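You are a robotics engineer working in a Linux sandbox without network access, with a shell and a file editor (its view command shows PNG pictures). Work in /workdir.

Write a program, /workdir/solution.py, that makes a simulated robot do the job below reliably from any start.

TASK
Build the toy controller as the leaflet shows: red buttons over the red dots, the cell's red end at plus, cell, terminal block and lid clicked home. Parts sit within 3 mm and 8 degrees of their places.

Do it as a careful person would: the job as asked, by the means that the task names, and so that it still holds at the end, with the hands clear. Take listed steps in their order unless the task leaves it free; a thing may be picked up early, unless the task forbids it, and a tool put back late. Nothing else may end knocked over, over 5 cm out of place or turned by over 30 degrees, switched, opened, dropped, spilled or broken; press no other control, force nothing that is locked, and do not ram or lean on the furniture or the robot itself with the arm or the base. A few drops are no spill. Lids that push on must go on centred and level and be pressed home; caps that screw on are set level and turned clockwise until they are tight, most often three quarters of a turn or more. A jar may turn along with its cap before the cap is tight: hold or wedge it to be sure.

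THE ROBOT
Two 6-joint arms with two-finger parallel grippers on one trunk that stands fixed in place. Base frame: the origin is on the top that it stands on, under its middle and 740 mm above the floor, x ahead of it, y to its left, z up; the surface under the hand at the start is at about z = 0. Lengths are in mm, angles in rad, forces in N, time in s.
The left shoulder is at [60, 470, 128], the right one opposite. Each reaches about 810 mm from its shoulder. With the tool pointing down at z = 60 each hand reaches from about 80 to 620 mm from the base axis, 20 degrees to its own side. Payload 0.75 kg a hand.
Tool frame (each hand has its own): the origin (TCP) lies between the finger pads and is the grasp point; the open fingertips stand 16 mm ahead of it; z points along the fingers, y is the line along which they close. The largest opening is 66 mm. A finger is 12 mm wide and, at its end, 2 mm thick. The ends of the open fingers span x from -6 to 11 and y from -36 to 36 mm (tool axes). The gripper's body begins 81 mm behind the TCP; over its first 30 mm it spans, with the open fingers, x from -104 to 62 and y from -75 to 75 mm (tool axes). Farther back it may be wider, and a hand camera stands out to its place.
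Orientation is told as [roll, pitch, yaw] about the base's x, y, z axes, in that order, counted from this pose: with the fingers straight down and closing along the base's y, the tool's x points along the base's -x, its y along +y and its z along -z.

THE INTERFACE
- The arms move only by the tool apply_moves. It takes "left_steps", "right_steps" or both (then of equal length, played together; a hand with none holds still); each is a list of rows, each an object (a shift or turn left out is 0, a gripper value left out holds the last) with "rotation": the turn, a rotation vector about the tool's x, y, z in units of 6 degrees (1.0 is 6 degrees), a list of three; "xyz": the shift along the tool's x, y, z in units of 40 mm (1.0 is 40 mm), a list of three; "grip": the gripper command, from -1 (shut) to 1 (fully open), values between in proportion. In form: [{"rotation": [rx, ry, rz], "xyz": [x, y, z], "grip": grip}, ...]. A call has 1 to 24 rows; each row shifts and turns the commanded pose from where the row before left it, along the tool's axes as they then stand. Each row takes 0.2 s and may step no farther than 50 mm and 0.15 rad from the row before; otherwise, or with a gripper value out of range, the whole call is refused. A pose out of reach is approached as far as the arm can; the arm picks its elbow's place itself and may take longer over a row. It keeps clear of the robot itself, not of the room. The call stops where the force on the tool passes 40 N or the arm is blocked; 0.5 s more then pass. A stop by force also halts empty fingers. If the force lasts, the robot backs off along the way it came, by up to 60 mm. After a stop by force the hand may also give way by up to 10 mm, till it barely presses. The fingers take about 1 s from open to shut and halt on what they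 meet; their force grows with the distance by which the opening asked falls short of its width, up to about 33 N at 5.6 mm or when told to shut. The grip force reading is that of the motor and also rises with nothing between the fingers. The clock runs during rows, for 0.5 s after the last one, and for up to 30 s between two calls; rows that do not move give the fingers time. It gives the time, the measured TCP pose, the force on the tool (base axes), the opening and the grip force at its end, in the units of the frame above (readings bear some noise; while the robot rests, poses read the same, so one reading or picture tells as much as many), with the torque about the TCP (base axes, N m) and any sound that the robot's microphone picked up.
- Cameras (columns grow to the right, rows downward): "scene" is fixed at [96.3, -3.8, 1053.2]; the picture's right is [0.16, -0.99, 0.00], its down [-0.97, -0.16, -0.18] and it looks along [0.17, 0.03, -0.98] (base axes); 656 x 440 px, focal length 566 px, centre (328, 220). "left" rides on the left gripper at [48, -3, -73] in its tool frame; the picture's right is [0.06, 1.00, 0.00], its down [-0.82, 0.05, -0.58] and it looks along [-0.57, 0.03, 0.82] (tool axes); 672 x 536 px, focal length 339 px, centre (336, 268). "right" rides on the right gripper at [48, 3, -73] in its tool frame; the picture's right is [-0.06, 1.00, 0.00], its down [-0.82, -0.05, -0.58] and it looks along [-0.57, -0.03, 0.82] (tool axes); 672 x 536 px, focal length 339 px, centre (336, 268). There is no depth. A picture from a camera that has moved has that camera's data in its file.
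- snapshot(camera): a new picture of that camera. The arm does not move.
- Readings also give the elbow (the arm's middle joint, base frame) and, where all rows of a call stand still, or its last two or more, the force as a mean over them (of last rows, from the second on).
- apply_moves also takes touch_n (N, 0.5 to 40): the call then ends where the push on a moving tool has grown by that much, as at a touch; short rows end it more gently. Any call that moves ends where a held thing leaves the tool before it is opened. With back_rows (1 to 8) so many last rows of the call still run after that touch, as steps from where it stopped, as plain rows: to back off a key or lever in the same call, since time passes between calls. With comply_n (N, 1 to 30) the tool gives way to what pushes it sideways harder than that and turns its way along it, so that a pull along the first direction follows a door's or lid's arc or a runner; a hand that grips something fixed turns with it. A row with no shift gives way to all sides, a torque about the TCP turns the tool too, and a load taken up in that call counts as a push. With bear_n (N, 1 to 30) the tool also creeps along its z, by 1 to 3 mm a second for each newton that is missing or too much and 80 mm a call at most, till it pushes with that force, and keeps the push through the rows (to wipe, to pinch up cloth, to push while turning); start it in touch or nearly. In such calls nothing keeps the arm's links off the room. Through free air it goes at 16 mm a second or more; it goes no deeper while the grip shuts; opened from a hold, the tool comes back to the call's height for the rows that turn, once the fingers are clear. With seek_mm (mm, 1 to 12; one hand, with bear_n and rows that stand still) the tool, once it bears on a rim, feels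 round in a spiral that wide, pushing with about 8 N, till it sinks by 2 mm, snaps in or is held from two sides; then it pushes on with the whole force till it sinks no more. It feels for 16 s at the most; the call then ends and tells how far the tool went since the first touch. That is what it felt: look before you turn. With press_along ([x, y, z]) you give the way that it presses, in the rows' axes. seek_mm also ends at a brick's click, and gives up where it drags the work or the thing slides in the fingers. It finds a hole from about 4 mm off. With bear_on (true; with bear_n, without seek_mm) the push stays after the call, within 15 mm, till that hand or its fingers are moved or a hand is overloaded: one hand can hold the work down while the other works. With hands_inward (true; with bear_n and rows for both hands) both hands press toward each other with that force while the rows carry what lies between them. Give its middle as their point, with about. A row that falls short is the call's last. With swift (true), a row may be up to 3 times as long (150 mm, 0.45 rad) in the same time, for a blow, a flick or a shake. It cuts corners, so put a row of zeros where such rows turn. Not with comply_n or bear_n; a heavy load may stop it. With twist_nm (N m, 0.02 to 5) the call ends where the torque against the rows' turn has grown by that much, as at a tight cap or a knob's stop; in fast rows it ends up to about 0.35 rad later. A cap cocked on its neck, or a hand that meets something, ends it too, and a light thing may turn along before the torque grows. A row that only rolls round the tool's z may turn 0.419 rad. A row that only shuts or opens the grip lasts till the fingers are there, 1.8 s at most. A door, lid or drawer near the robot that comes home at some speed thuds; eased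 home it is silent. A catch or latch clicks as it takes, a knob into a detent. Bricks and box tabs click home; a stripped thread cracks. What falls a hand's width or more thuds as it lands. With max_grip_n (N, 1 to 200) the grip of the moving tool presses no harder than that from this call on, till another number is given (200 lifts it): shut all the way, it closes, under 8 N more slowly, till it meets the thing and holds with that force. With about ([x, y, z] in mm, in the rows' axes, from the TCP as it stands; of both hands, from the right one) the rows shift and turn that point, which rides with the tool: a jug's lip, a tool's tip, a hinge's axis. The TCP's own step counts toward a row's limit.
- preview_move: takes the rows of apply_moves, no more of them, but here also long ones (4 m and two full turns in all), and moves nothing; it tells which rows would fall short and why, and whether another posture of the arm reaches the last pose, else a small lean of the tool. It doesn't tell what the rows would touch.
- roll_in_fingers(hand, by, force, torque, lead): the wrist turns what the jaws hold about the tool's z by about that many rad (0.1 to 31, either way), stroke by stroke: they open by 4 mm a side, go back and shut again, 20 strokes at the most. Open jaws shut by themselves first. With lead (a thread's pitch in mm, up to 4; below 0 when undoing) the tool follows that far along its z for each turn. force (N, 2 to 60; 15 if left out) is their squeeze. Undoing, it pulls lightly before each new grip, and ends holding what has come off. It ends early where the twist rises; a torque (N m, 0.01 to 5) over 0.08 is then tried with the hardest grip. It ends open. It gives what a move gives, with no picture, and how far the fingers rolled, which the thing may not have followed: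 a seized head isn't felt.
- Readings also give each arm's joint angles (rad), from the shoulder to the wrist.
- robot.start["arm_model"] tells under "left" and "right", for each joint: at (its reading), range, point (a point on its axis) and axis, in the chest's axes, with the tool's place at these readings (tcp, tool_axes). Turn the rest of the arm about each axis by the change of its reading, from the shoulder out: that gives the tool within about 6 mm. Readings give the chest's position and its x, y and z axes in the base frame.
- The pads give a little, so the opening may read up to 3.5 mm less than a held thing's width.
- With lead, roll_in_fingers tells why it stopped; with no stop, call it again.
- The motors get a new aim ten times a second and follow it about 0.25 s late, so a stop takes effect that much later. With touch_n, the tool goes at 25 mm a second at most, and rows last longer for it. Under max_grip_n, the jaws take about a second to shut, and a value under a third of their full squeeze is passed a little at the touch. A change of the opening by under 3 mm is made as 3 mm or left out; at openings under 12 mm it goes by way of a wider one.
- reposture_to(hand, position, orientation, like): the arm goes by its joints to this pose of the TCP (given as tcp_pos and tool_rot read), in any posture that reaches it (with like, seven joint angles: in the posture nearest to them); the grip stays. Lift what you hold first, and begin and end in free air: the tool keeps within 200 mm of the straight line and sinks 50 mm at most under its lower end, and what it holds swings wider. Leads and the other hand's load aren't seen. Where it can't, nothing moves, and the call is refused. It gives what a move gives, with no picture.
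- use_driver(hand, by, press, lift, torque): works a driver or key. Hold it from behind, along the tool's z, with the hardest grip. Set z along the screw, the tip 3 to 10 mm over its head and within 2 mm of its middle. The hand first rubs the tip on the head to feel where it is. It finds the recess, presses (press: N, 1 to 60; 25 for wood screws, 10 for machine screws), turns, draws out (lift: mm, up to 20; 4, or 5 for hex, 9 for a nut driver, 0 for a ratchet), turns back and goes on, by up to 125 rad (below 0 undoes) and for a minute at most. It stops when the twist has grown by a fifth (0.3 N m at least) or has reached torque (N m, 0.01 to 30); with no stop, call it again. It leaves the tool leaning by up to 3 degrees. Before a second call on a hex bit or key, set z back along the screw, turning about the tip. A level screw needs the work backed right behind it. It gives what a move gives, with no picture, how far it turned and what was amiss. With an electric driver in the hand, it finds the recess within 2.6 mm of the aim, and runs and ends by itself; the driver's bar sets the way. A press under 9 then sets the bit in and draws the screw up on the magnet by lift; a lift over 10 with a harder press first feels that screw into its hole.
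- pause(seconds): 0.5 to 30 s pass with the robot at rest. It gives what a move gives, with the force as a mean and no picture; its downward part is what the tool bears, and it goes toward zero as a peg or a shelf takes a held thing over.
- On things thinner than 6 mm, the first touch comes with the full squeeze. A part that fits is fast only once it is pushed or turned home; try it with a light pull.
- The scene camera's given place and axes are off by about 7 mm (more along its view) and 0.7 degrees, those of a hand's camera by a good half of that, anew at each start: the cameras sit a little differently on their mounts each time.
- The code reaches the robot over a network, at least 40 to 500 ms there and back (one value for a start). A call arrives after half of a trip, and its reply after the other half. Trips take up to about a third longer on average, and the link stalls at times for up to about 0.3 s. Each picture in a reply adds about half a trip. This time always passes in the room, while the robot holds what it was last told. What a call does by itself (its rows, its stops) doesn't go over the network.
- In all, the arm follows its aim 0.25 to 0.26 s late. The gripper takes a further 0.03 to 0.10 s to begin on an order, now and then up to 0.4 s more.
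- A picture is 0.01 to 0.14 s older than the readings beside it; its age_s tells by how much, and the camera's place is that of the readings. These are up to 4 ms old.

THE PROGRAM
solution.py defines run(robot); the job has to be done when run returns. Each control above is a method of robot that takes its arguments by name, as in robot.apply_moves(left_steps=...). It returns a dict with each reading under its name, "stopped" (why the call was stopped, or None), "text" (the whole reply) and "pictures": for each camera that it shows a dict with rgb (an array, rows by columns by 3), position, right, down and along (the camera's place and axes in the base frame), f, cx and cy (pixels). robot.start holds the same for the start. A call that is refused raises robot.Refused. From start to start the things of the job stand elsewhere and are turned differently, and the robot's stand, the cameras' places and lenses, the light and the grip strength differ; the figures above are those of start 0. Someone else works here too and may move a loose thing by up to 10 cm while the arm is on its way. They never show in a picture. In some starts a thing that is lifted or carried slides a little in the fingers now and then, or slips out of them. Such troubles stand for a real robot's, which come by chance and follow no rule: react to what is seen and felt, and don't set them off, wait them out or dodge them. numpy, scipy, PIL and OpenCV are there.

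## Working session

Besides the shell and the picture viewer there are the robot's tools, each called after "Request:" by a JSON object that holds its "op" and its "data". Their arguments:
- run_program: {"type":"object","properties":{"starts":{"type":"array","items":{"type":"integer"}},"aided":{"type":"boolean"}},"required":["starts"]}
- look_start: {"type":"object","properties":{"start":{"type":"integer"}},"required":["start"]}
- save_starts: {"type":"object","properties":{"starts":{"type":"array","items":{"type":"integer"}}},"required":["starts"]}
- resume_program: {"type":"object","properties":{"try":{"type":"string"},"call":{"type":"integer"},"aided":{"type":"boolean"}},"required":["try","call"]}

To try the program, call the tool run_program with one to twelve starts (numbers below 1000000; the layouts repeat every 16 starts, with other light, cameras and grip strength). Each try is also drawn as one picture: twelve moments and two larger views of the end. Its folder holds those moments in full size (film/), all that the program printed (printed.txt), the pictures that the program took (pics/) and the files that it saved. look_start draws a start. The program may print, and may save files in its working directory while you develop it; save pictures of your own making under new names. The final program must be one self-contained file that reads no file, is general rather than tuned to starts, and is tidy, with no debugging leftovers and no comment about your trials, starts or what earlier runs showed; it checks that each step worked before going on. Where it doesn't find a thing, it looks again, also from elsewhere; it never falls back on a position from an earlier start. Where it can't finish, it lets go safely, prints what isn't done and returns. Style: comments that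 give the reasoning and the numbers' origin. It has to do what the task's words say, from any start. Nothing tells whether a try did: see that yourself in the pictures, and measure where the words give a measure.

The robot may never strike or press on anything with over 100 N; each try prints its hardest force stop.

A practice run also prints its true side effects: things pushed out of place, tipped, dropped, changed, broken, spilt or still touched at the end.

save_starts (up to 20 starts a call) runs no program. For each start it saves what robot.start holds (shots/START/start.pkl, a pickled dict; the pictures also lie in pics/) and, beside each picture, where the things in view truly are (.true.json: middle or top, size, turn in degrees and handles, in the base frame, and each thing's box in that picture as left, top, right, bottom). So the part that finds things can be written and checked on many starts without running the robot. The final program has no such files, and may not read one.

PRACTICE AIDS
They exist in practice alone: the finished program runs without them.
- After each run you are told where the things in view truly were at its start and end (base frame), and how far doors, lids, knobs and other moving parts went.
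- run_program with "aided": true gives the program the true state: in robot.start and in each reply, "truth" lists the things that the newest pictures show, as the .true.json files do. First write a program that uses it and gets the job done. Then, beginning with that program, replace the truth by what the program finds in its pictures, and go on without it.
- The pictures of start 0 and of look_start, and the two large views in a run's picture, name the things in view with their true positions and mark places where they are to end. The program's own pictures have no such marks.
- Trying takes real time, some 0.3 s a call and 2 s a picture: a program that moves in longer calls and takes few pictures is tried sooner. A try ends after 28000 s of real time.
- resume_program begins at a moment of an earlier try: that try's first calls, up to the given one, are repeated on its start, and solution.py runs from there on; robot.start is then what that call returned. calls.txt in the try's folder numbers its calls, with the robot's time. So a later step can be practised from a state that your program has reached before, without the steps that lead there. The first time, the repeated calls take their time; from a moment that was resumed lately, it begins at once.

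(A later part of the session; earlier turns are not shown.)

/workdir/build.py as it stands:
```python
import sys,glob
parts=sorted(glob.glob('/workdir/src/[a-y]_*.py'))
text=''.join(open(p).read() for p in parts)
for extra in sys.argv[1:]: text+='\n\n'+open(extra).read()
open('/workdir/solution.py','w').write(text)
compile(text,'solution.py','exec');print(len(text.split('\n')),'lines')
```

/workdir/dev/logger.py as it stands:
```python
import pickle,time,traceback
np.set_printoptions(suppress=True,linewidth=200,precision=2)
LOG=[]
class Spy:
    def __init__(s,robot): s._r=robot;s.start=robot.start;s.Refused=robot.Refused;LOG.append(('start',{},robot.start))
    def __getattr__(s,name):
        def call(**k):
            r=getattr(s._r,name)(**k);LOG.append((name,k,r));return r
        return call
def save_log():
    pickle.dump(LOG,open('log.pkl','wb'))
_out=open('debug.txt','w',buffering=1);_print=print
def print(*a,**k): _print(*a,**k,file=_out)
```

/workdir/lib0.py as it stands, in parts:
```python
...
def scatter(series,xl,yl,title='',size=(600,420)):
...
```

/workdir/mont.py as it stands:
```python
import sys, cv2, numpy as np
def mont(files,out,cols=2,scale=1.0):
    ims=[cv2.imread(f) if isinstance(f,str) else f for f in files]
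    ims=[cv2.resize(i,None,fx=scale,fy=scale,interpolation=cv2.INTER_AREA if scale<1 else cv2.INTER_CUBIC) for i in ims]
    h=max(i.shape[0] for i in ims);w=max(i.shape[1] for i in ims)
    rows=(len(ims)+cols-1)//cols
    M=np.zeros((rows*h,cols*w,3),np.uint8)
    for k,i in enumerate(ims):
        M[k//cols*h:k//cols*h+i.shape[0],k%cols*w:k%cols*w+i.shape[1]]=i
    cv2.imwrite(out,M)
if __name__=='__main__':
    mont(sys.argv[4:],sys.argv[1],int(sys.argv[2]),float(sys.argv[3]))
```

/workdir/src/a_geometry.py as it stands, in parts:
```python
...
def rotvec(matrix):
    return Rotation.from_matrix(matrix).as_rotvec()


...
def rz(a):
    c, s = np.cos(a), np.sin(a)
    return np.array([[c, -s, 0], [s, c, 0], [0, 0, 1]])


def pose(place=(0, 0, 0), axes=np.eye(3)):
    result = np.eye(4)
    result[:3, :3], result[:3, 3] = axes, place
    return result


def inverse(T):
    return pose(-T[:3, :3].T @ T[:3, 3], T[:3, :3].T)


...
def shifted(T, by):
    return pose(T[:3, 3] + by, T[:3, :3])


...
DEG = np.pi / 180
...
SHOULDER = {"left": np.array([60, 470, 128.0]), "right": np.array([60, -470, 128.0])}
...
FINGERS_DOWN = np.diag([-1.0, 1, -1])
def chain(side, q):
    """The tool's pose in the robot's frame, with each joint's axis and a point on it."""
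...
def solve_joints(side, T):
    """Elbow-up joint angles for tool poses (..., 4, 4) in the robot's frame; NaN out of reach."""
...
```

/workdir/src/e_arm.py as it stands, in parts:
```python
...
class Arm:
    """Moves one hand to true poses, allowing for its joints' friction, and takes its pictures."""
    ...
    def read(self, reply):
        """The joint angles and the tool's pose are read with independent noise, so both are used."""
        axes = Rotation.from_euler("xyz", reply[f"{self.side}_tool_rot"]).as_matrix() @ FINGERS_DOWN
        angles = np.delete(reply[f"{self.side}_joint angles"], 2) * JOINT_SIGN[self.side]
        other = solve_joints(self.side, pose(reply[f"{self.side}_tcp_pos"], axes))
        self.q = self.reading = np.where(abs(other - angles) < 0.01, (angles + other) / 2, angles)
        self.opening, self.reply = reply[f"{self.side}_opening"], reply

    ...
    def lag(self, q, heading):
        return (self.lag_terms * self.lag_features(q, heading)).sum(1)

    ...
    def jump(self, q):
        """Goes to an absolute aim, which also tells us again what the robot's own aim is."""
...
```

View /workdir/v/a.png

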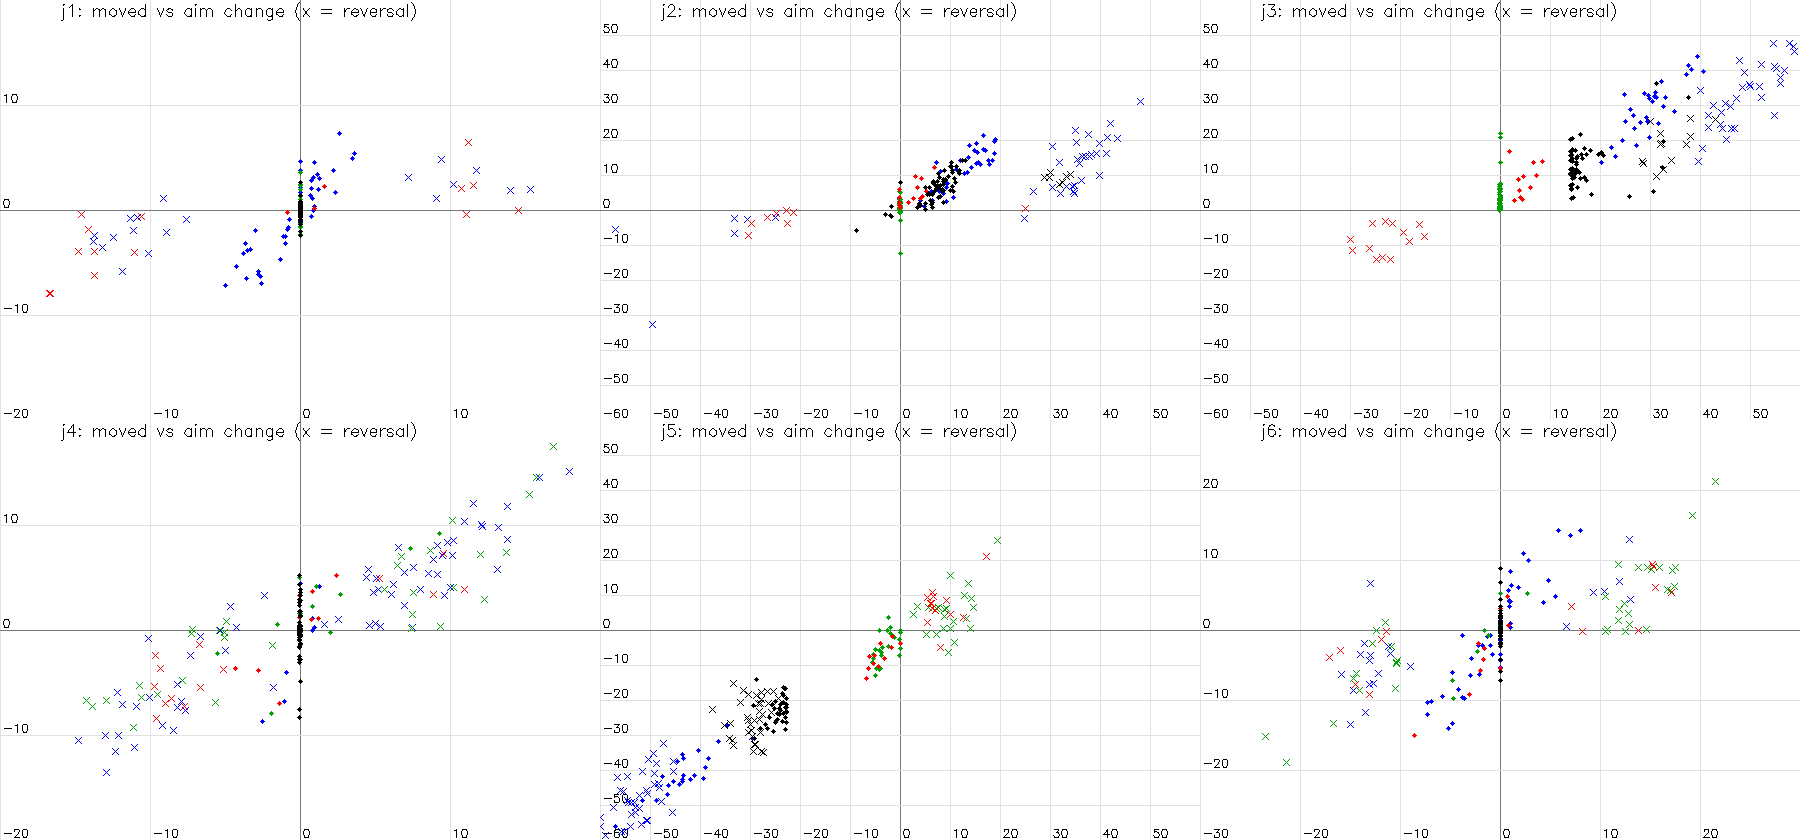

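```bash
cd /workdir; cat > dev/creep.py <<'E'
def work(robot):
    arms={h:Arm(robot,h) for h in SHOULDER}
    for h,arm in arms.items():
        s=1 if h=='left' else -1;arm.jump(solve_joints(h,pose([300,400*s,150],rz(-.28*s)@FINGERS_DOWN)))
    h='left';arm=arms[h];T=[pose([300,80,150],rz(-.6)@FINGERS_DOWN)]
    def show(tag,r):
        arm.read(r);aim=solve_joints(h,T[0]);print('%-8s'%tag,'t %.2f'%r['t'],'lag',(arm.q-aim)*1e3,'xyz',chain(h,arm.q)[0][:3,3]-[300,80,150],'cmd',T[0][:3,3]-[300,80,150],r['stopped'] or '')
        LOG.append(('c',dict(tag=tag,q=arm.q,aim=aim),{}))
    def rep(): return robot.reposture_to(hand=h,position=T[0][:3,3].tolist(),orientation=Rotation.from_matrix(T[0][:3,:3]@FINGERS_DOWN).as_euler('xyz').tolist())
    def mv(tag,d,n=1,hold=0,**k):
        r=robot.apply_moves(left_steps=[{'xyz':(T[0][:3,:3].T@np.array(d,float)/40/n).tolist()}]*n+[{}]*hold,**k);T[0]=shifted(T[0],d);show(tag,r)
    show('rep',rep())
    for i in range(3): show('rep',rep())
    mv('down20',[0,0,-20],2)
    for i in range(3): show('pause',robot.pause(seconds=.5))
    for i in range(6): mv('still',[0,0,0])
    mv('down20',[0,0,-20],2)
    for i in range(4): mv('still5',[0,0,0],5)
    mv('down20',[0,0,-20],2)
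    for i in range(8): mv('tiny',[0,0,-.001])
    for i in range(12): mv('d.5',[0,0,-.5])
    for i in range(8): mv('d2',[0,0,-2])
    for i in range(8): mv('u3',[0,0,3])
    for i in range(10): mv('d2hold',[0,0,-2],1,3)
    for i in range(8): mv('y1',[0,1,0])
    for i in range(8): mv('d1touch',[0,0,-1],touch_n=10)
    print(arm.reply['text'])
def run(robot):
    try: work(Spy(robot))
    except Exception: traceback.print_exc()
    save_log()
E
python3 build.py dev/logger.py dev/creep.py
```

```text
839 lines
```

Request:
{"op": "run_program", "data": {"starts": [2], "aided": true}}

```text
start 2: the program ran to its end; ended at 84 s after 84 calls; force stops 0; side effects: none; picture: runs/008_start2/film.png
truly, at the start (base frame, mm): large micro switch middle [313.0, 282.0, 20.0], turned 101.0 degrees; large micro switch middle [210.0, 113.0, 20.0], turned 120.0 degrees; large micro switch middle [280.0, 187.0, 20.0], turned 56.0 degrees; large micro switch middle [480.0, 105.0, 20.0], turned 166.0 degrees; large micro switch middle [346.0, 187.0, 20.0], turned -49.0 degrees; large micro switch middle [418.0, 143.0, 20.0], turned -163.0 degrees; wooden key pad middle [296.0, -260.0, 21.0], turned 152.0 degrees; wooden key pad middle [308.0, -210.0, 21.0], turned -60.0 degrees; wooden key pad middle [363.0, -220.0, 21.0], turned 166.0 degrees; wooden key pad middle [394.0, -341.0, 21.0], turned 69.0 degrees; wooden key pad middle [321.0, -326.0, 21.0], turned -151.0 degrees; wooden key pad middle [251.0, -359.0, 21.0], turned 101.0 degrees; wooden key pad middle [448.0, -219.0, 21.0], turned -163.0 degrees; wooden key pad middle [422.0, -279.0, 21.0], turned 6.0 degrees; rechargeable cell middle [416.0, 265.0, 18.0], turned 46.0 degrees; terminal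 block middle [497.0, 181.0, 17.0], turned 21.0 degrees
truly, at the end (base frame, mm): large micro switch middle [313.0, 282.0, 20.0], turned 101.0 degrees; large micro switch middle [204.0, 166.0, 20.0], turned -46.0 degrees; large micro switch middle [210.0, 113.0, 20.0], turned 120.0 degrees; large micro switch middle [178.0, 236.0, 9.0], turned 143.0 degrees; large micro switch middle [280.0, 187.0, 20.0], turned 56.0 degrees; large micro switch middle [480.0, 105.0, 20.0], turned 166.0 degrees; large micro switch middle [346.0, 187.0, 20.0], turned -49.0 degrees; large micro switch middle [418.0, 143.0, 20.0], turned -163.0 degrees; wooden key pad middle [296.0, -260.0, 21.0], turned 152.0 degrees; wooden key pad middle [308.0, -210.0, 21.0], turned -60.0 degrees; wooden key pad middle [394.0, -341.0, 21.0], turned 69.0 degrees; wooden key pad middle [321.0, -326.0, 21.0], turned -151.0 degrees; wooden key pad middle [251.0, -359.0, 21.0], turned 101.0 degrees; wooden key pad middle [448.0, -219.0, 21.0], turned -163.0 degrees; wooden key pad middle [422.0, -279.0, 21.0], turned 6.0 degrees; rechargeable cell middle [416.0, 265.0, 18.0], turned 46.0 degrees
```

```bash
cd /workdir; sed -e 's/  */ /g' runs/008_start2/debug.txt | head -88
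```

```text
rep t 5.30 lag [ 0. 5.02 23.56 0.37 -4.75 5.5 ] xyz [-2.39 4.02 -9.24] cmd [0. 0. 0.] 
rep t 6.20 lag [-0.07 6.51 20.47 0.36 -4.15 5.43] xyz [-2.07 3.44 -9.01] cmd [0. 0. 0.] 
rep t 7.00 lag [-0.04 6.72 19.97 0.36 -3.87 5.46] xyz [-2.02 3.39 -8.96] cmd [0. 0. 0.] 
rep t 7.80 lag [-0. 6.96 19.6 0.37 -3.74 5.5 ] xyz [-1.97 3.34 -8.96] cmd [0. 0. 0.] 
down20 t 8.90 lag [-0.19 7.62 0.58 0.49 3.12 5.23] xyz [ -0.4 0.66 -23.66] cmd [ 0. 0. -20.] 
pause t 10.00 lag [0.01 8.04 1.28 0.08 2.42 5.5 ] xyz [ -0.41 0.7 -24.05] cmd [ 0. 0. -20.] 
pause t 11.10 lag [-0.01 7.53 2.6 0.08 1.62 5.49] xyz [ -0.51 0.85 -24.2 ] cmd [ 0. 0. -20.] 
pause t 12.20 lag [-0.04 7.4 3.31 0.08 1.03 5.45] xyz [ -0.56 0.9 -24.35] cmd [ 0. 0. -20.] 
still t 13.10 lag [-0.3 7.88 2.74 0.81 1.99 5.07] xyz [ -0.56 0.95 -24.4 ] cmd [ 0. 0. -20.] 
still t 13.90 lag [-0.26 9.22 3.72 0.81 1.67 5.1 ] xyz [ -0.65 1.13 -25.3 ] cmd [ 0. 0. -20.] 
still t 14.70 lag [-0.2 9.14 4.17 0.81 1.29 5.16] xyz [ -0.65 1.18 -25.4 ] cmd [ 0. 0. -20.] 
still t 15.50 lag [-0.2 9.18 4.29 0.79 1.14 4.17] xyz [ -0.65 1.18 -25.45] cmd [ 0. 0. -20.] 
still t 16.40 lag [-0.23 9.02 4.89 0.79 0.7 4.13] xyz [ -0.7 1.23 -25.55] cmd [ 0. 0. -20.] 
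still t 17.20 lag [-0.09 9.41 4.28 0.38 1.83 4.36] xyz [ -0.75 1.28 -25.55] cmd [ 0. 0. -20.] 
down20 t 18.40 lag [-0.32 7.44 2.93 0.69 0.5 4.01] xyz [ -0.57 0.89 -44.25] cmd [ 0. 0. -40.] 
still5 t 20.00 lag [-0.2 8.46 3.36 0.28 -0.03 4.24] xyz [ -0.61 0.91 -44.84] cmd [ 0. 0. -40.] 
still5 t 21.70 lag [-0.24 8.41 4.13 0.28 -0.75 4.2 ] xyz [ -0.66 0.96 -45.04] cmd [ 0. 0. -40.] 
still5 t 23.30 lag [-0.27 9.54 4.61 1.8 0.46 3.55] xyz [ -0.63 1.45 -45.69] cmd [ 0. 0. -40.] 
still5 t 24.90 lag [-0.21 9.54 5.14 1.8 -0.07 3.6 ] xyz [ -0.63 1.5 -45.84] cmd [ 0. 0. -40.] 
down20 t 26.00 lag [-0.24 7.22 3.48 1.49 -0.37 3.62] xyz [ -0.5 1.14 -64.29] cmd [ 0. 0. -60.] 
tiny t 26.80 lag [-0.18 7.3 4.06 1.49 -1.02 3.68] xyz [ -0.5 1.19 -64.49] cmd [ 0. 0. -60.] 
tiny t 27.60 lag [-0.29 7.58 5.04 1.49 -1.29 3.57] xyz [ -0.67 1.38 -64.9 ] cmd [ 0. 0. -60.] 
tiny t 28.50 lag [-0.14 7.84 4.96 1.28 -1.02 3.78] xyz [ -0.67 1.43 -65. ] cmd [ 0. 0. -60.] 
tiny t 29.30 lag [-0.18 7.67 6.41 1.28 -1.29 3.75] xyz [ -0.87 1.73 -65.33] cmd [ 0. 0. -60.] 
tiny t 30.10 lag [-0.18 7.78 6.58 1.28 -1.58 3.75] xyz [ -0.87 1.73 -65.43] cmd [ 0. 0. -60.01] 
tiny t 30.90 lag [-0.34 8.34 5.86 2.03 -0.55 3.36] xyz [ -0.82 1.78 -65.48] cmd [ 0. 0. -60.01] 
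tiny t 31.80 lag [-0.19 8.55 5.7 1.82 -0.14 3.58] xyz [ -0.82 1.83 -65.53] cmd [ 0. 0. -60.01] 
tiny t 32.60 lag [-0.23 8.43 6.23 1.82 -0.56 3.54] xyz [ -0.87 1.88 -65.63] cmd [ 0. 0. -60.01] 
d.5 t 33.50 lag [-0.23 7.97 5.9 1.82 0.73 3.54] xyz [ -0.95 2.01 -65.82] cmd [ 0. 0. -60.51] 
d.5 t 34.30 lag [-0.41 7.5 5.61 1.82 1.5 3.35] xyz [ -1.05 2.01 -66.02] cmd [ 0. 0. -61.01] 
d.5 t 35.10 lag [-0.41 7.03 4.79 1.82 2.79 3.35] xyz [ -1.05 2.01 -66.07] cmd [ 0. 0. -61.51] 
d.5 t 36.00 lag [-0.43 8.3 4.01 1.82 1.3 3.33] xyz [ -0.81 1.6 -66.93] cmd [ 0. 0. -62.01] 
d.5 t 36.80 lag [-0.41 7.63 5.03 1.82 1.45 3.35] xyz [ -0.97 1.87 -67.42] cmd [ 0. 0. -62.51] 
d.5 t 37.60 lag [-0.05 9.19 3.43 1.4 3.4 3.85] xyz [ -0.89 1.91 -68.17] cmd [ 0. 0. -63.01] 
d.5 t 38.50 lag [-0.05 8.77 2.71 1.4 4.55 3.85] xyz [ -0.89 1.91 -68.27] cmd [ 0. 0. -63.51] 
d.5 t 39.30 lag [-0.1 7.92 4.18 1.28 -0.31 3.82] xyz [ -0.63 1.4 -68.81] cmd [ 0. 0. -64.01] 
d.5 t 40.20 lag [ 0.05 7.66 4.89 1.29 -0.26 3.97] xyz [ -0.69 1.62 -69.39] cmd [ 0. 0. -64.51] 
d.5 t 41.00 lag [0.1 7.1 4.39 1.29 0.8 4.02] xyz [ -0.69 1.67 -69.49] cmd [ 0. 0. -65.01] 
d.5 t 41.80 lag [-0.23 7.17 4.03 1.28 0.59 3.69] xyz [ -0.74 1.47 -69.92] cmd [ 0. 0. -65.51] 
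d.5 t 42.60 lag [-0.08 7.02 4.42 1.28 -0.15 3.84] xyz [ -0.67 1.48 -70.47] cmd [ 0. 0. -66.01] 
d2 t 43.60 lag [-0.17 5.1 4.24 1.5 0.99 3.68] xyz [ -0.72 1.56 -71.53] cmd [ 0. 0. -68.01] 
d2 t 44.40 lag [-0.25 8. 2.25 1.28 1.53 3.66] xyz [ -0.62 1.24 -74.3 ] cmd [ 0. 0. -70.01] 
d2 t 45.20 lag [-0.21 6.57 1.98 1.5 1.78 3.63] xyz [ -0.52 1.2 -75.56] cmd [ 0. 0. -72.01] 
d2 t 46.10 lag [-0.01 5.58 1.82 1.5 2.43 3.83] xyz [ -0.46 1.28 -77.07] cmd [ 0. 0. -74.01] 
d2 t 46.90 lag [-0.34 5.21 2.15 1.5 2.97 3.49] xyz [ -0.7 1.38 -78.99] cmd [ 0. 0. -76.01] 
d2 t 47.80 lag [-0.21 6.18 1.98 1.94 0.76 3.97] xyz [ -0.36 1.09 -81.39] cmd [ 0. 0. -78.01] 
d2 t 48.60 lag [-0.28 6.93 -0.04 1.94 1.53 3.89] xyz [ -0.17 0.72 -83.16] cmd [ 0. 0. -80.01] 
d2 t 49.40 lag [-0.22 8.77 -0.82 1.51 2.88 4.1 ] xyz [ -0.3 0.83 -85.79] cmd [ 0. 0. -82.01] 
u3 t 50.20 lag [-0.52 12.21 4.8 2.26 -4.82 3.03] xyz [ -0.5 1.17 -85.94] cmd [ 0. 0. -79.01] 
u3 t 51.10 lag [-0.18 15.7 9.12 1.73 -5.53 3.59] xyz [ -1.17 2.36 -85.73] cmd [ 0. 0. -76.01] 
u3 t 51.90 lag [-0.09 18.98 14.69 1.47 -5.61 3.82] xyz [ -2.14 3.93 -85.75] cmd [ 0. 0. -73.01] 
u3 t 52.80 lag [ 0. 22.86 18.74 1.71 -4.58 3.89] xyz [ -2.91 5.34 -85.62] cmd [ 0. 0. -70.01] 
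u3 t 53.60 lag [-0.37 25.97 16.63 2.23 -3.75 3.36] xyz [ -2.75 4.96 -83.46] cmd [ 0. 0. -67.01] 
u3 t 54.40 lag [-0.32 28.8 19.17 2.07 -5.06 3.5 ] xyz [ -3.06 5.44 -82.46] cmd [ 0. 0. -64.01] 
u3 t 55.20 lag [-0.03 31.78 16.52 1.23 -1.55 4.09] xyz [ -3.04 5.37 -80.07] cmd [ 0. 0. -61.01] 
u3 t 56.10 lag [-0.01 30.98 18.53 1.23 -3.26 4.12] xyz [ -3.08 5.45 -77.29] cmd [ 0. 0. -58.01] 
d2hold t 57.50 lag [-0.33 27.6 14.42 2.07 0.9 3.51] xyz [ -2.8 5.01 -76.6 ] cmd [ 0. 0. -60.01] 
d2hold t 58.90 lag [-0.31 25.75 9.76 1.9 0.57 3.52] xyz [ -2.03 3.72 -76.47] cmd [ 0. 0. -62.01] 
d2hold t 60.40 lag [-0.04 22.84 7.36 1.26 -0.67 3.96] xyz [ -1.47 2.81 -76.5 ] cmd [ 0. 0. -64.01] 
d2hold t 61.80 lag [-0.34 20.09 4.55 1.83 -1.1 3.44] xyz [ -0.95 1.91 -76.46] cmd [ 0. 0. -66.01] 
d2hold t 63.20 lag [-0.25 17.98 1.94 1.72 -0.62 3.55] xyz [ -0.54 1.27 -76.77] cmd [ 0. 0. -68.01] 
d2hold t 64.60 lag [-0.31 15.27 4.44 1.72 -0.41 3.48] xyz [ -0.92 1.84 -78.23] cmd [ 0. 0. -70.01] 
d2hold t 66.10 lag [-0.39 13.4 0.73 1.94 3.71 3.33] xyz [ -0.72 1.52 -78.33] cmd [ 0. 0. -72.01] 
d2hold t 67.50 lag [-0.23 11.39 4.15 1.94 1.3 3.48] xyz [ -0.91 1.97 -80.37] cmd [ 0. 0. -74.01] 
d2hold t 68.90 lag [-0.31 9.01 3.23 1.5 -1.41 3.53] xyz [ -0.52 1.11 -81.03] cmd [ 0. 0. -76.01] 
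d2hold t 70.40 lag [-0.14 7.65 0.75 1.5 1.93 3.69] xyz [ -0.37 1.02 -81.71] cmd [ 0. 0. -78.01] 
y1 t 71.20 lag [-1.3 9.59 2.24 1.5 -0.5 2.53] xyz [ -0.87 1.82 -83.01] cmd [ 0. 1. -78.01] 
y1 t 72.00 lag [-2.48 12.7 2.74 1.83 -0.83 1.24] xyz [ -1.42 2.81 -84.55] cmd [ 0. 2. -78.01] 
y1 t 72.90 lag [-3.43 15.19 2.13 1.41 -0.8 0.45] xyz [ -1.84 3.52 -85.51] cmd [ 0. 3. -78.01] 
y1 t 73.70 lag [-4.93 17.92 -0.53 1.95 0.95 -1.24] xyz [ -2.17 3.95 -85.99] cmd [ 0. 4. -78.01] 
y1 t 74.50 lag [-5.46 20.71 1.19 1.37 1.43 -1.54] xyz [ -2.89 5.46 -87.71] cmd [ 0. 5. -78.01] 
y1 t 75.40 lag [-7.01 22.91 3.16 2.1 0.61 -4.35] xyz [ -3.69 6.68 -89.23] cmd [ 0. 6. -78.01] 
y1 t 76.20 lag [-7.54 25.54 0.7 1.68 0.87 -4.73] xyz [ -3.66 7.04 -89.72] cmd [ 0. 7. -78.01] 
y1 t 77.00 lag [-8.06 27.45 2.88 1.8 2. -5.76] xyz [ -4.39 8.83 -91.14] cmd [ 0. 8. -78.01] 
d1touch t 77.90 lag [-7.52 26.13 4.89 1.82 1.31 -4.74] xyz [ -4.41 9.33 -92.09] cmd [ 0. 8. -79.01] 
d1touch t 78.70 lag [-6.15 24.93 3.23 1.28 1.36 -4.18] xyz [ -3.67 9.11 -92.1 ] cmd [ 0. 8. -80.01] 
d1touch t 79.50 lag [-6.25 23.24 5.5 1.72 -0.63 -4.45] xyz [ -3.76 9.33 -92.96] cmd [ 0. 8. -81.01] 
d1touch t 80.40 lag [-6.16 22.07 3.8 1.72 1.74 -4.36] xyz [ -3.66 9.24 -92.97] cmd [ 0. 8. -82.01] 
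d1touch t 81.20 lag [-5.97 20.48 2.76 1.39 1.59 -4.07] xyz [ -3.41 8.87 -92.97] cmd [ 0. 8. -83.01] 
d1touch t 82.10 lag [-5.74 19.42 5.87 1.39 0.04 -3.84] xyz [ -3.65 9.46 -94.34] cmd [ 0. 8. -84.01] 
d1touch t 82.90 lag [-5.9 18.2 4.42 1.82 0.79 -4.18] xyz [ -3.44 9.14 -94.4 ] cmd [ 0. 8. -85.01] 
d1touch t 83.70 lag [-5.83 17.13 2.9 1.77 0.27 -4.09] xyz [ -3.08 8.6 -94.51] cmd [ 0. 8. -86.01] 
t: 83.7
left_tcp_pos: [297.1, 88.5, 55.8]
left_tool_rot: [0.009, 0.017, -0.602]
left_ft_force: [2.1, -4.2, 0.7]
left_ft_torque: [0.06, 0.01, 0.02]
left_opening: 66.0
```

```bash
cd /workdir; cat > t10.py <<'E'
exec(open('lib0.py').read())
np.set_printoptions(precision=1)
S,M=pickle.load(open('steps.pkl','rb'))
for i in range(0,len(S),4):
    if i//4%7: continue
    print(i//24,S[i]['side'],'q',S[i]['q'][[1,2,4]])
    for s in S[i:i+4]: print('  %-7s'%s['tag'],'lag(read)',(s['qr']-s['aim'])*1e3,'h',''.join('+' if x>0 else '-' for x in s['h']),'pic-read',(s['q']-s['qr'])*1e3,'e',s['e'][:3])
for k in range(12):
    E=np.array([s['e'][:3] for s in S[24*k:24*k+24] if s['tag']=='down8']);print(k,np.sqrt((E**2).mean(0)),end=' | ')
E
python3 t10.py | sed -e 's/  */ /g'
```

```text
0 left q [0.4 1.4 1.3]
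 arrive lag(read) [ 3.1 6. 23.2 3.6 -6.7 2.8] h -+--+- pic-read [0. 0. 0. 0. 0. 0.] e [-0.6 -0.2 0. ]
 down15 lag(read) [ 2.9 3.4 7.6 -0.6 -3.8 -0.9] h -++--+ pic-read [-0.5 -0.7 0.1 1.2 0.8 -1.3] e [ 0.1 -0.9 -0.2]
 wrist lag(read) [ 2.4 3.8 7.7 -1.3 -1. 6. ] h -+++-- pic-read [-0.1 -0.7 1.4 0. -1.1 0. ] e [-0.5 -0.4 -0.7]
 down8 lag(read) [ 1.8 5.2 7.5 -2.1 -2.2 6.5] h -+++-- pic-read [ 0.4 -0.6 1.2 0.6 -0.5 -0.3] e [ 0.1 0.1 -0.6]
1 left q [1. 0.4 1.8]
 arrive lag(read) [-4. 19.3 -1.2 0. 10.1 9.2] h ++--+- pic-read [0. 0. 0. 0. 0. 0.] e [ 0.2 -0. 0.4]
 down15 lag(read) [ 5.4 54.4 -22.7 -2.3 16.8 1.6] h --++-- pic-read [ 0.8 16.2 -31.6 -1.8 20.3 -1. ] e [1. 2. 0.4]
 wrist lag(read) [ 5.4 43.2 -8.8 0.9 3.7 -1.7] h --+-++ pic-read [ 0.3 15.1 -23.7 -1.7 18.9 -0.6] e [-0.6 -0.5 1. ]
 down8 lag(read) [ 5.1 51.4 -20.2 -0.1 18.2 -1.2] h --+--+ pic-read [ 0.1 9.6 -17.9 -0.8 12.2 -1. ] e [ 0.5 -0.1 1.9]
2 left q [0.4 1.3 1.4]
 arrive lag(read) [ 5.7 34. 3. 1. -1.2 -5.8] h --++++ pic-read [0. 0. 0. 0. 0. 0.] e [-1.6 0.3 -2.3]
 down15 lag(read) [ 3. 5.7 8. 5.9 -4.8 -6. ] h -++--+ pic-read [ 1.1 -1.8 3.1 -1.3 -3.1 2. ] e [ 1.2 -0.7 0.6]
 all lag(read) [-4.6 9.7 20.5 -2.2 -4.6 6.1] h ++-++- pic-read [-0. -0.6 1.2 -0.3 0.3 0.4] e [-0.7 0.1 -0.9]
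 down8 lag(read) [-4.3 9.8 -1.5 1.1 3.4 6.5] h ++++-- pic-read [-0.2 -0.1 1.4 -0.8 -0.7 0.1] e [0.6 1.3 1.3]
3 right q [0.2 1.7 1.2]
 arrive lag(read) [-6.1 4. 20.5 -0.1 -0.4 -5.8] h ++-+++ pic-read [0. 0. 0. 0. 0. 0.] e [-0.4 -3. -0.2]
 down15 lag(read) [ 3.4 3.3 2.4 5.3 3.8 -2.7] h -++--- pic-read [ 0.3 1.6 -0. -1.1 0.1 2.2] e [-0.2 0.9 0.3]
 wrist lag(read) [ 3.5 3.7 9.9 -2.5 -7.4 -4.6] h -+++++ pic-read [-0. 0.8 -1.7 -0.6 3.2 1.6] e [ 1.5 -0.4 -1.1]
 down8 lag(read) [ 3.2 6.9 -1.3 -2.2 6.5 -3.4] h -+++-+ pic-read [ 0.3 0.8 -1.4 -1.3 1.1 1.9] e [-1.7 1.3 1.7]
4 right q [-0.1 2.1 1.1]
 arrive lag(read) [-4.7 19.4 0.5 -1.8 1.4 4.4] h +-+-+- pic-read [0. 0. 0. 0. 0. 0.] e [ 1.2 -0.2 -0.3]
 down15 lag(read) [-5. -0. -0.3 -6.7 8.5 5.5] h ++++-- pic-read [ 0.6 -1.8 1.7 0.3 -0.6 -0.9] e [ 0.8 -0.8 1.1]
 wrist lag(read) [-3.3 3.8 1.1 -5.2 6.4 5.3] h ++++-- pic-read [ 0.8 -2.6 1.7 0.1 -0.3 -0.6] e [-0.4 -0.7 -0.2]
 down8 lag(read) [-2.2 4.3 -2.5 -5.8 7.2 5.2] h ++++-- pic-read [ 0.3 -2.1 1.7 0.4 -1.2 -0.5] e [-0.8 0.9 0.6]
5 right q [0.5 1.2 1.4]
 arrive lag(read) [-3.4 6.8 19.4 -1. 1.9 -2.8] h ++--++ pic-read [0. 0. 0. 0. 0. 0.] e [ 0.6 -0.2 1.1]
 down15 lag(read) [ 4. 6.3 -0.2 -1. 4.6 1.2] h -+++-- pic-read [-0.7 -2. 4.6 0.6 -4. 1. ] e [-0.2 -0.6 0.3]
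 all lag(read) [ 2.6 6.2 21.3 4.8 -3.3 -5.3] h -+--++ pic-read [ 0.6 -1.3 0.8 0.1 0.5 1.2] e [-0.4 -0.1 -0.2]
 down8 lag(read) [ 2.3 6.8 2.3 -3.1 1.9 1.7] h -++--+ pic-read [ 0.5 -0.3 -0.3 -0.3 3. 1. ] e [ 1.6 1.3 -0.1]
7 left q [0.6 1.1 1.4]
 arrive lag(read) [ 6.9 39. 2.5 0.7 0.2 -4.7] h --+-++ pic-read [0. 0. 0. 0. 0. 0.] e [-2.9 -1. -4.6]
 down15 lag(read) [ 3.2 12.3 -0.5 -0.9 1.4 7.4] h -+++-- pic-read [-0. -0.8 2.1 0.2 -1.2 -0.5] e [2.8 0.2 2.1]
 wrist lag(read) [ 2.2 13.8 2.6 0.7 7.4 2. ] h -++++- pic-read [ 0.1 -1.5 2.2 -1. -1.1 -0.2] e [-3.2 -2.9 0.7]
 down8 lag(read) [ 2.6 14.1 -10.3 1.9 10.8 2.4] h -+++-- pic-read [-0.4 -0.7 1.4 0.8 -0.1 -0.8] e [3. 2.9 3.3]
8 left q [0.6 1.1 1.5]
 arrive lag(read) [-6. 8.8 18.3 0.6 -0.7 -9.2] h ++--++ pic-read [0. 0. 0. 0. 0. 0.] e [ 0.2 -1.2 -0.9]
 down15 lag(read) [-2.9 12.9 -1.3 -2.1 6.2 -1.4] h ++++-+ pic-read [-1. 2.1 -4. 0.8 3.7 -1.5] e [0. 1.7 0.3]
 wrist lag(read) [-3. 13.2 3.6 0.6 3. 3. ] h +++-+- pic-read [-0.5 3. -4.9 -0. 3.7 -0.4] e [-0.7 -1.2 -1.4]
 down8 lag(read) [-2.7 13. -7.1 -0.1 12.1 3.4] h +++--- pic-read [-0.6 2. -3.1 0.7 3.4 -1. ] e [1. 0.9 3.3]
9 left q [0.6 1.1 1.5]
 arrive lag(read) [-2.1 6.8 21.7 -2.1 -3.8 -2.2] h ++-+++ pic-read [0. 0. 0. 0. 0. 0.] e [0.3 0. 1.4]
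 down15 lag(read) [-2.6 6.6 4.7 1.9 -1.1 -2.9] h +++--+ pic-read [-1. 0.4 -1.1 1.6 2.1 0.1] e [-0.2 -0.1 -0.8]
 all lag(read) [-1.8 13.5 10.6 3.5 -1.4 1.3] h ++--++ pic-read [-1.2 -0.7 0.8 0.6 0.8 -0.1] e [1.3 1.6 0.3]
 down8 lag(read) [-1.6 8.6 -1.6 1.1 2. 3.6] h +++--+ pic-read [-1.3 -0.6 1.1 1.4 0.5 -0.3] e [-0.7 -1. 0.2]
10 right q [0.2 1.7 1.2]
 arrive lag(read) [-5.6 8.8 13.3 0.7 -1.1 9.1] h ++--+- pic-read [0. 0. 0. 0. 0. 0.] e [-0. 2.8 3. ]
 down15 lag(read) [-4.9 4.5 -0.4 -8.1 3.8 8.8] h ++++-- pic-read [-0.1 1.6 -1.1 1.5 0.1 -0.2] e [ 0.7 -0.8 -0.2]
 wrist lag(read) [-5.2 5.7 5.8 -6.8 -3.5 -5. ] h ++++-+ pic-read [ 0.8 0.8 -1.3 -0.1 1.3 1.3] e [ 0.3 -0.6 -2. ]
 down8 lag(read) [-4.9 1.4 6.6 -7.6 -3.3 -2.6] h ++++-+ pic-read [ 0.9 0.6 -0.4 0.3 -0.1 0.1] e [-0.1 -0.2 1.3]
11 right q [0.3 1.5 1.3]
 arrive lag(read) [ 5.7 9.6 14.9 -2.2 -1. -5.5] h -+-+++ pic-read [0. 0. 0. 0. 0. 0.] e [ 0.4 -0.5 -0.5]
 down15 lag(read) [ 4.1 11. -4.6 -1.7 9.2 -2.3] h -++--+ pic-read [ 2.2 2.9 -3.3 -1.6 2.9 3.8] e [0.2 2.1 1.3]
 wrist lag(read) [ 4.1 11.2 2.1 -3.7 1.9 5.8] h -++++- pic-read [ 1.9 2.6 -2.4 -0.8 1.9 3.4] e [ 0.4 -1.9 -0.7]
 down8 lag(read) [ 3.7 8.1 3. -1.5 4. 4.8] h -+++-- pic-read [ 1.8 2.5 -2.8 -1.7 2.3 3.2] e [-0.5 0.4 1.3]
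0 [1.1 0.6 1.8] | 1 [0.8 0.6 1.6] | 2 [0.9 1.2 1.1] | 3 [1.2 0.9 2.2] | 4 [1.4 1. 1.5] | 5 [1.3 0.8 3.2] | 6 [0.5 0.9 1. ] | 7 [1.6 1.5 2.1] | 8 [1.1 0.8 2.2] | 9 [0.7 0.7 1.4] | 10 [1. 0.7 2. ] | 11 [0.9 0.9 1.7] | 
```

```bash
cd /workdir; head -c 1500 runs/007_start7/calls.txt | tail -c 700; cat > dev/creep.py <<'E'
def work(robot):
    arms={h:Arm(robot,h) for h in SHOULDER}
    for h,arm in arms.items():
        s=1 if h=='left' else -1;arm.jump(solve_joints(h,pose([300,400*s,150],rz(-.28*s)@FINGERS_DOWN)))
    h='left';arm=arms[h];T=pose([330,60,110],rz(.4)@FINGERS_DOWN);A=[solve_joints(h,T)];A0=A[0].copy()
    def show(tag,r):
        arm.read(r);LOG.append(('c',dict(tag=tag,q=arm.q-A0,aim=A[0]-A0,t=r['t']),{}))
    show('rep',robot.reposture_to(hand=h,position=T[:3,3].tolist(),orientation=Rotation.from_matrix(T[:3,:3]@FINGERS_DOWN).as_euler('xyz').tolist()))
    def mv(tag,d,n=1,hold=0,**k):
        rows=[]
        for i in range(n):
            b=A[0]+np.array(d)*1e-3/n;step=inverse(chain(h,A[0])[0])@chain(h,b)[0];A[0]=b
            rows.append({"xyz": (step[:3, 3] / 40).tolist(), "rotation": (rotvec(step[:3, :3]) / (6 * DEG)).tolist()})
        show(tag,robot.apply_moves(left_steps=rows+[{}]*hold,**k))
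    for j in range(6):
        e=np.eye(6)[j];big=(20,45,35,20,20,20)[j]
        mv(j,e*big,2)
        for i in range(7): mv(j,e*2)
        mv(j,-e*big,2);show('pause',robot.pause(seconds=.5))
        for i in range(4): mv(j,-e*3.5)
    for k in range(3):
        for i in range(5): mv('d',[0,8,15,0,-23,0],3);show('pause',robot.pause(seconds=.5)) if k==1 else 0
        mv('u',np.array([0,8,15,0,-23,0])*-5,2)
def run(robot):
    try: work(Spy(robot))
    except Exception: traceback.print_exc()
    save_log()
E
python3 build.py dev/logger.py dev/creep.py
```

```text
47.7 s snapshot
41 48.8 s apply_moves
42 48.9 s snapshot
43 50.1 s apply_moves
44 50.2 s snapshot
45 53.3 s apply_moves
46 53.3 s snapshot
47 57.2 s apply_moves
48 57.3 s snapshot
49 60.1 s apply_moves
50 62.9 s apply_moves
51 62.9 s snapshot
52 64.2 s apply_moves
53 64.3 s snapshot
54 65.8 s apply_moves
55 65.9 s snapshot
56 67.8 s apply_moves
57 67.8 s snapshot
58 69.5 s apply_moves
59 69.6 s snapshot
60 71.5 s apply_moves
61 71.5 s snapshot
62 73.0 s apply_moves
63 73.1 s snapshot
64 74.8 s apply_moves
65 74.8 s snapshot
66 77.3 s apply_moves
67 77.4 s snapshot
68 80.1 s apply_moves
69 80.2 s snapshot
70 82.5 s apply_moves
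71 83.7 s apply_moves
72 83.7 s snapshot
73 84.8 s apply_moves
74 835 lines
```

Request:
{"op": "run_program", "data": {"starts": [10], "aided": true}}

```text
start 10: the program ran to its end; ended at 135 s after 110 calls; force stops 0; side effects: none; picture: runs/009_start10/film.png
truly, at the start (base frame, mm): large micro switch middle [174.0, 271.0, 9.0], turned -141.0 degrees; large micro switch middle [179.0, 157.0, 9.0], turned -23.0 degrees; large micro switch middle [188.0, 58.0, 9.0], turned -96.0 degrees; large micro switch middle [149.0, 208.0, 9.0], turned 62.0 degrees; large micro switch middle [302.0, 77.0, 20.0], turned -93.0 degrees; large micro switch middle [261.0, 155.0, 20.0], turned 14.0 degrees; large micro switch middle [355.0, 176.0, 20.0], turned 3.0 degrees; large micro switch middle [450.0, 77.0, 20.0], turned -53.0 degrees; wooden key pad middle [272.0, -373.0, 21.0], turned 172.0 degrees; wooden key pad middle [347.0, -267.0, 21.0], turned 144.0 degrees; wooden key pad middle [357.0, -353.0, 21.0], turned -174.0 degrees; wooden key pad middle [424.0, -299.0, 21.0], turned 58.0 degrees; wooden key pad middle [456.0, -362.0, 21.0], turned -44.0 degrees; wooden key pad middle [368.0, -305.0, 21.0], turned 5.0 degrees; wooden key pad middle [305.0, -408.0, 21.0], turned -130.0 degrees; wooden key pad middle [409.0, -404.0, 21.0], turned -125.0 degrees
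truly, at the end (base frame, mm): large micro switch middle [174.0, 271.0, 9.0], turned -141.0 degrees; large micro switch middle [179.0, 157.0, 9.0], turned -23.0 degrees; large micro switch middle [188.0, 58.0, 9.0], turned -96.0 degrees; large micro switch middle [149.0, 208.0, 9.0], turned 62.0 degrees; large micro switch middle [302.0, 77.0, 20.0], turned -93.0 degrees; large micro switch middle [261.0, 155.0, 20.0], turned 14.0 degrees; large micro switch middle [355.0, 176.0, 20.0], turned 3.0 degrees; large micro switch middle [450.0, 77.0, 20.0], turned -53.0 degrees; wooden key pad middle [272.0, -373.0, 21.0], turned 172.0 degrees; wooden key pad middle [347.0, -267.0, 21.0], turned 144.0 degrees; wooden key pad middle [357.0, -353.0, 21.0], turned -174.0 degrees; wooden key pad middle [424.0, -299.0, 21.0], turned 58.0 degrees; wooden key pad middle [456.0, -362.0, 21.0], turned -44.0 degrees; wooden key pad middle [368.0, -305.0, 21.0], turned 5.0 degrees; wooden key pad middle [305.0, -408.0, 21.0], turned -130.0 degrees; wooden key pad middle [409.0, -404.0, 21.0], turned -125.0 degrees
```

```bash
cd /workdir; cat > t11.py <<'E'
exec(open('lib0.py').read())
C=[k for n,k,r in pickle.load(open(sys.argv[1],'rb')) if n=='c'];ims=[]
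Q=np.array([c['q'] for c in C])*1e3;A=np.array([c['aim'] for c in C])*1e3;n=np.arange(len(C))
for j in range(6):
    ims.append(scatter([(n,np.clip(A[:,j],-24,39),(0,0,255),'x'),(n,Q[:,j]-A[:,j],(255,0,0),'.')],(0,len(C)),(-25,40),f'j{j+1}: aim (red), lag (blue)',(900,400)))
mont(ims,'v/a.png',2,1)
E
python3 t11.py runs/009_start10/log.pkl
```

```text
(no output)
```

View /workdir/v/a.png

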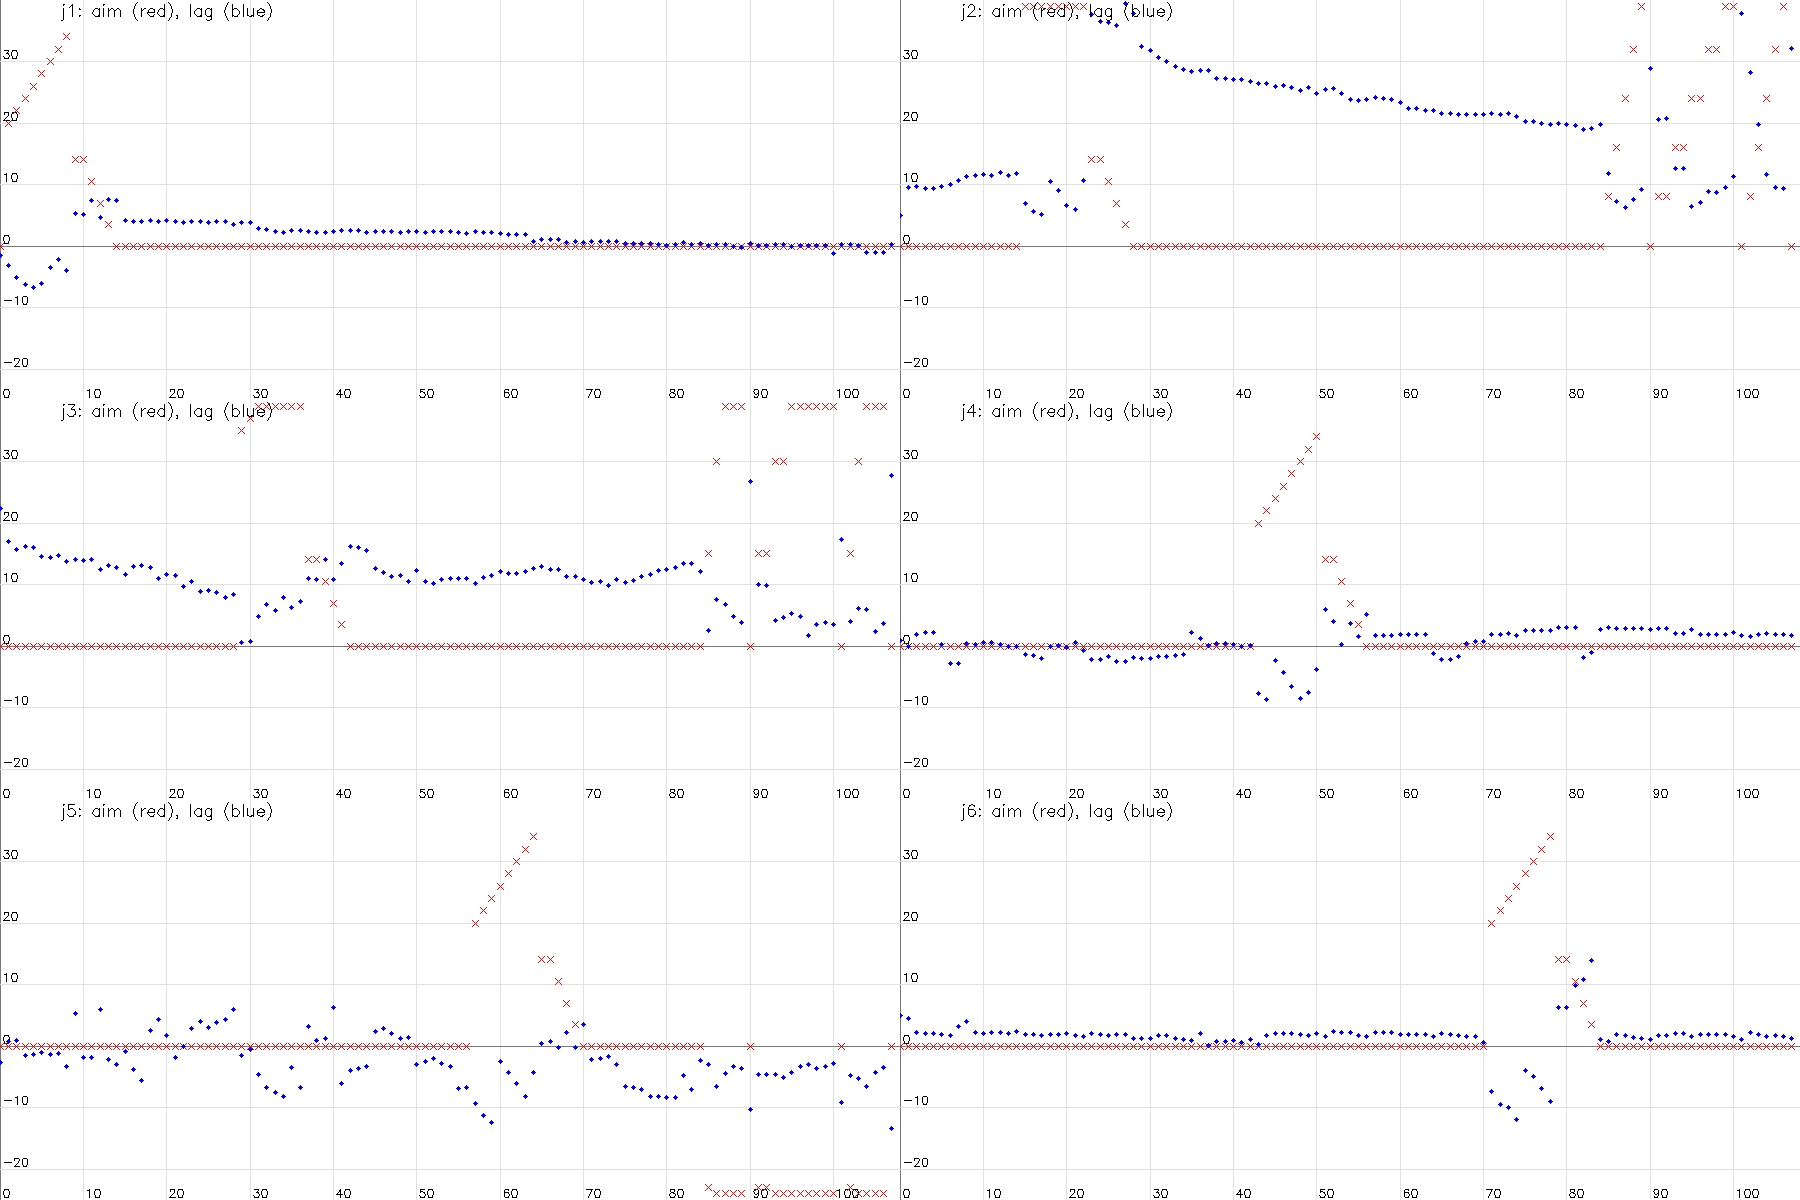

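```bash
cd /workdir; cat > dev/creep.py <<'E'
def work(robot):
    arms={h:Arm(robot,h) for h in SHOULDER}
    def park(h): s=1 if h=='left' else -1;arms[h].jump(solve_joints(h,pose([300,400*s,150],rz(-.28*s)@FINGERS_DOWN)))
    for h in arms: park(h)
    for h,arm in arms.items():
        T=[None]
        def rep(d=(0,0,0)):
            T[0]=shifted(T[0],d);return robot.reposture_to(hand=h,position=T[0][:3,3].tolist(),orientation=Rotation.from_matrix(T[0][:3,:3]@FINGERS_DOWN).as_euler('xyz').tolist())
        def mv(d,n=1,hold=0,**k):
            r=robot.apply_moves(**{h+'_steps':[{'xyz':(T[0][:3,:3].T@np.array(d,float)/40/n).tolist()}]*n+[{}]*hold},**k);T[0]=shifted(T[0],d);return r
        g=[0]
        def grip():
            g[0]+=1;return robot.apply_moves(**{h+'_steps':[{'grip':-.2 if g[0]%2 else -.6}]})
        d=[0,0,-5]
        for tag,f in(('rep',lambda:rep(d)),('row1',lambda:mv(d)),('row4',lambda:mv(d,4)),('hold',lambda:mv(d,1,4)),('touch',lambda:mv(d,1,touch_n=20)),('swift',lambda:mv(d,1,swift=True)),('grip',grip)):
            T[0]=pose([300,60 if h=='left' else -60,150],rz(.4)@FINGERS_DOWN);rep();rep([0,0,-20]);E=[];Q=[];t=[]
            for i in range(12):
                r=f();arm.read(r);E.append(chain(h,arm.q)[0][:3,3]-T[0][:3,3]);Q.append(arm.q-solve_joints(h,T[0]));t.append(r['t'])
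            E=np.array(E);Q=np.array(Q)*1e3
            print(h,'%-6s'%tag,'dt %.2f'%np.diff(t).mean(),'mean',E.mean(0),'std',E.std(0),'joints',Q.std(0))
        park(h)
def run(robot):
    try: work(Spy(robot))
    except Exception: traceback.print_exc()
    save_log()
E
python3 build.py dev/logger.py dev/creep.py
```

```text
833 lines
```

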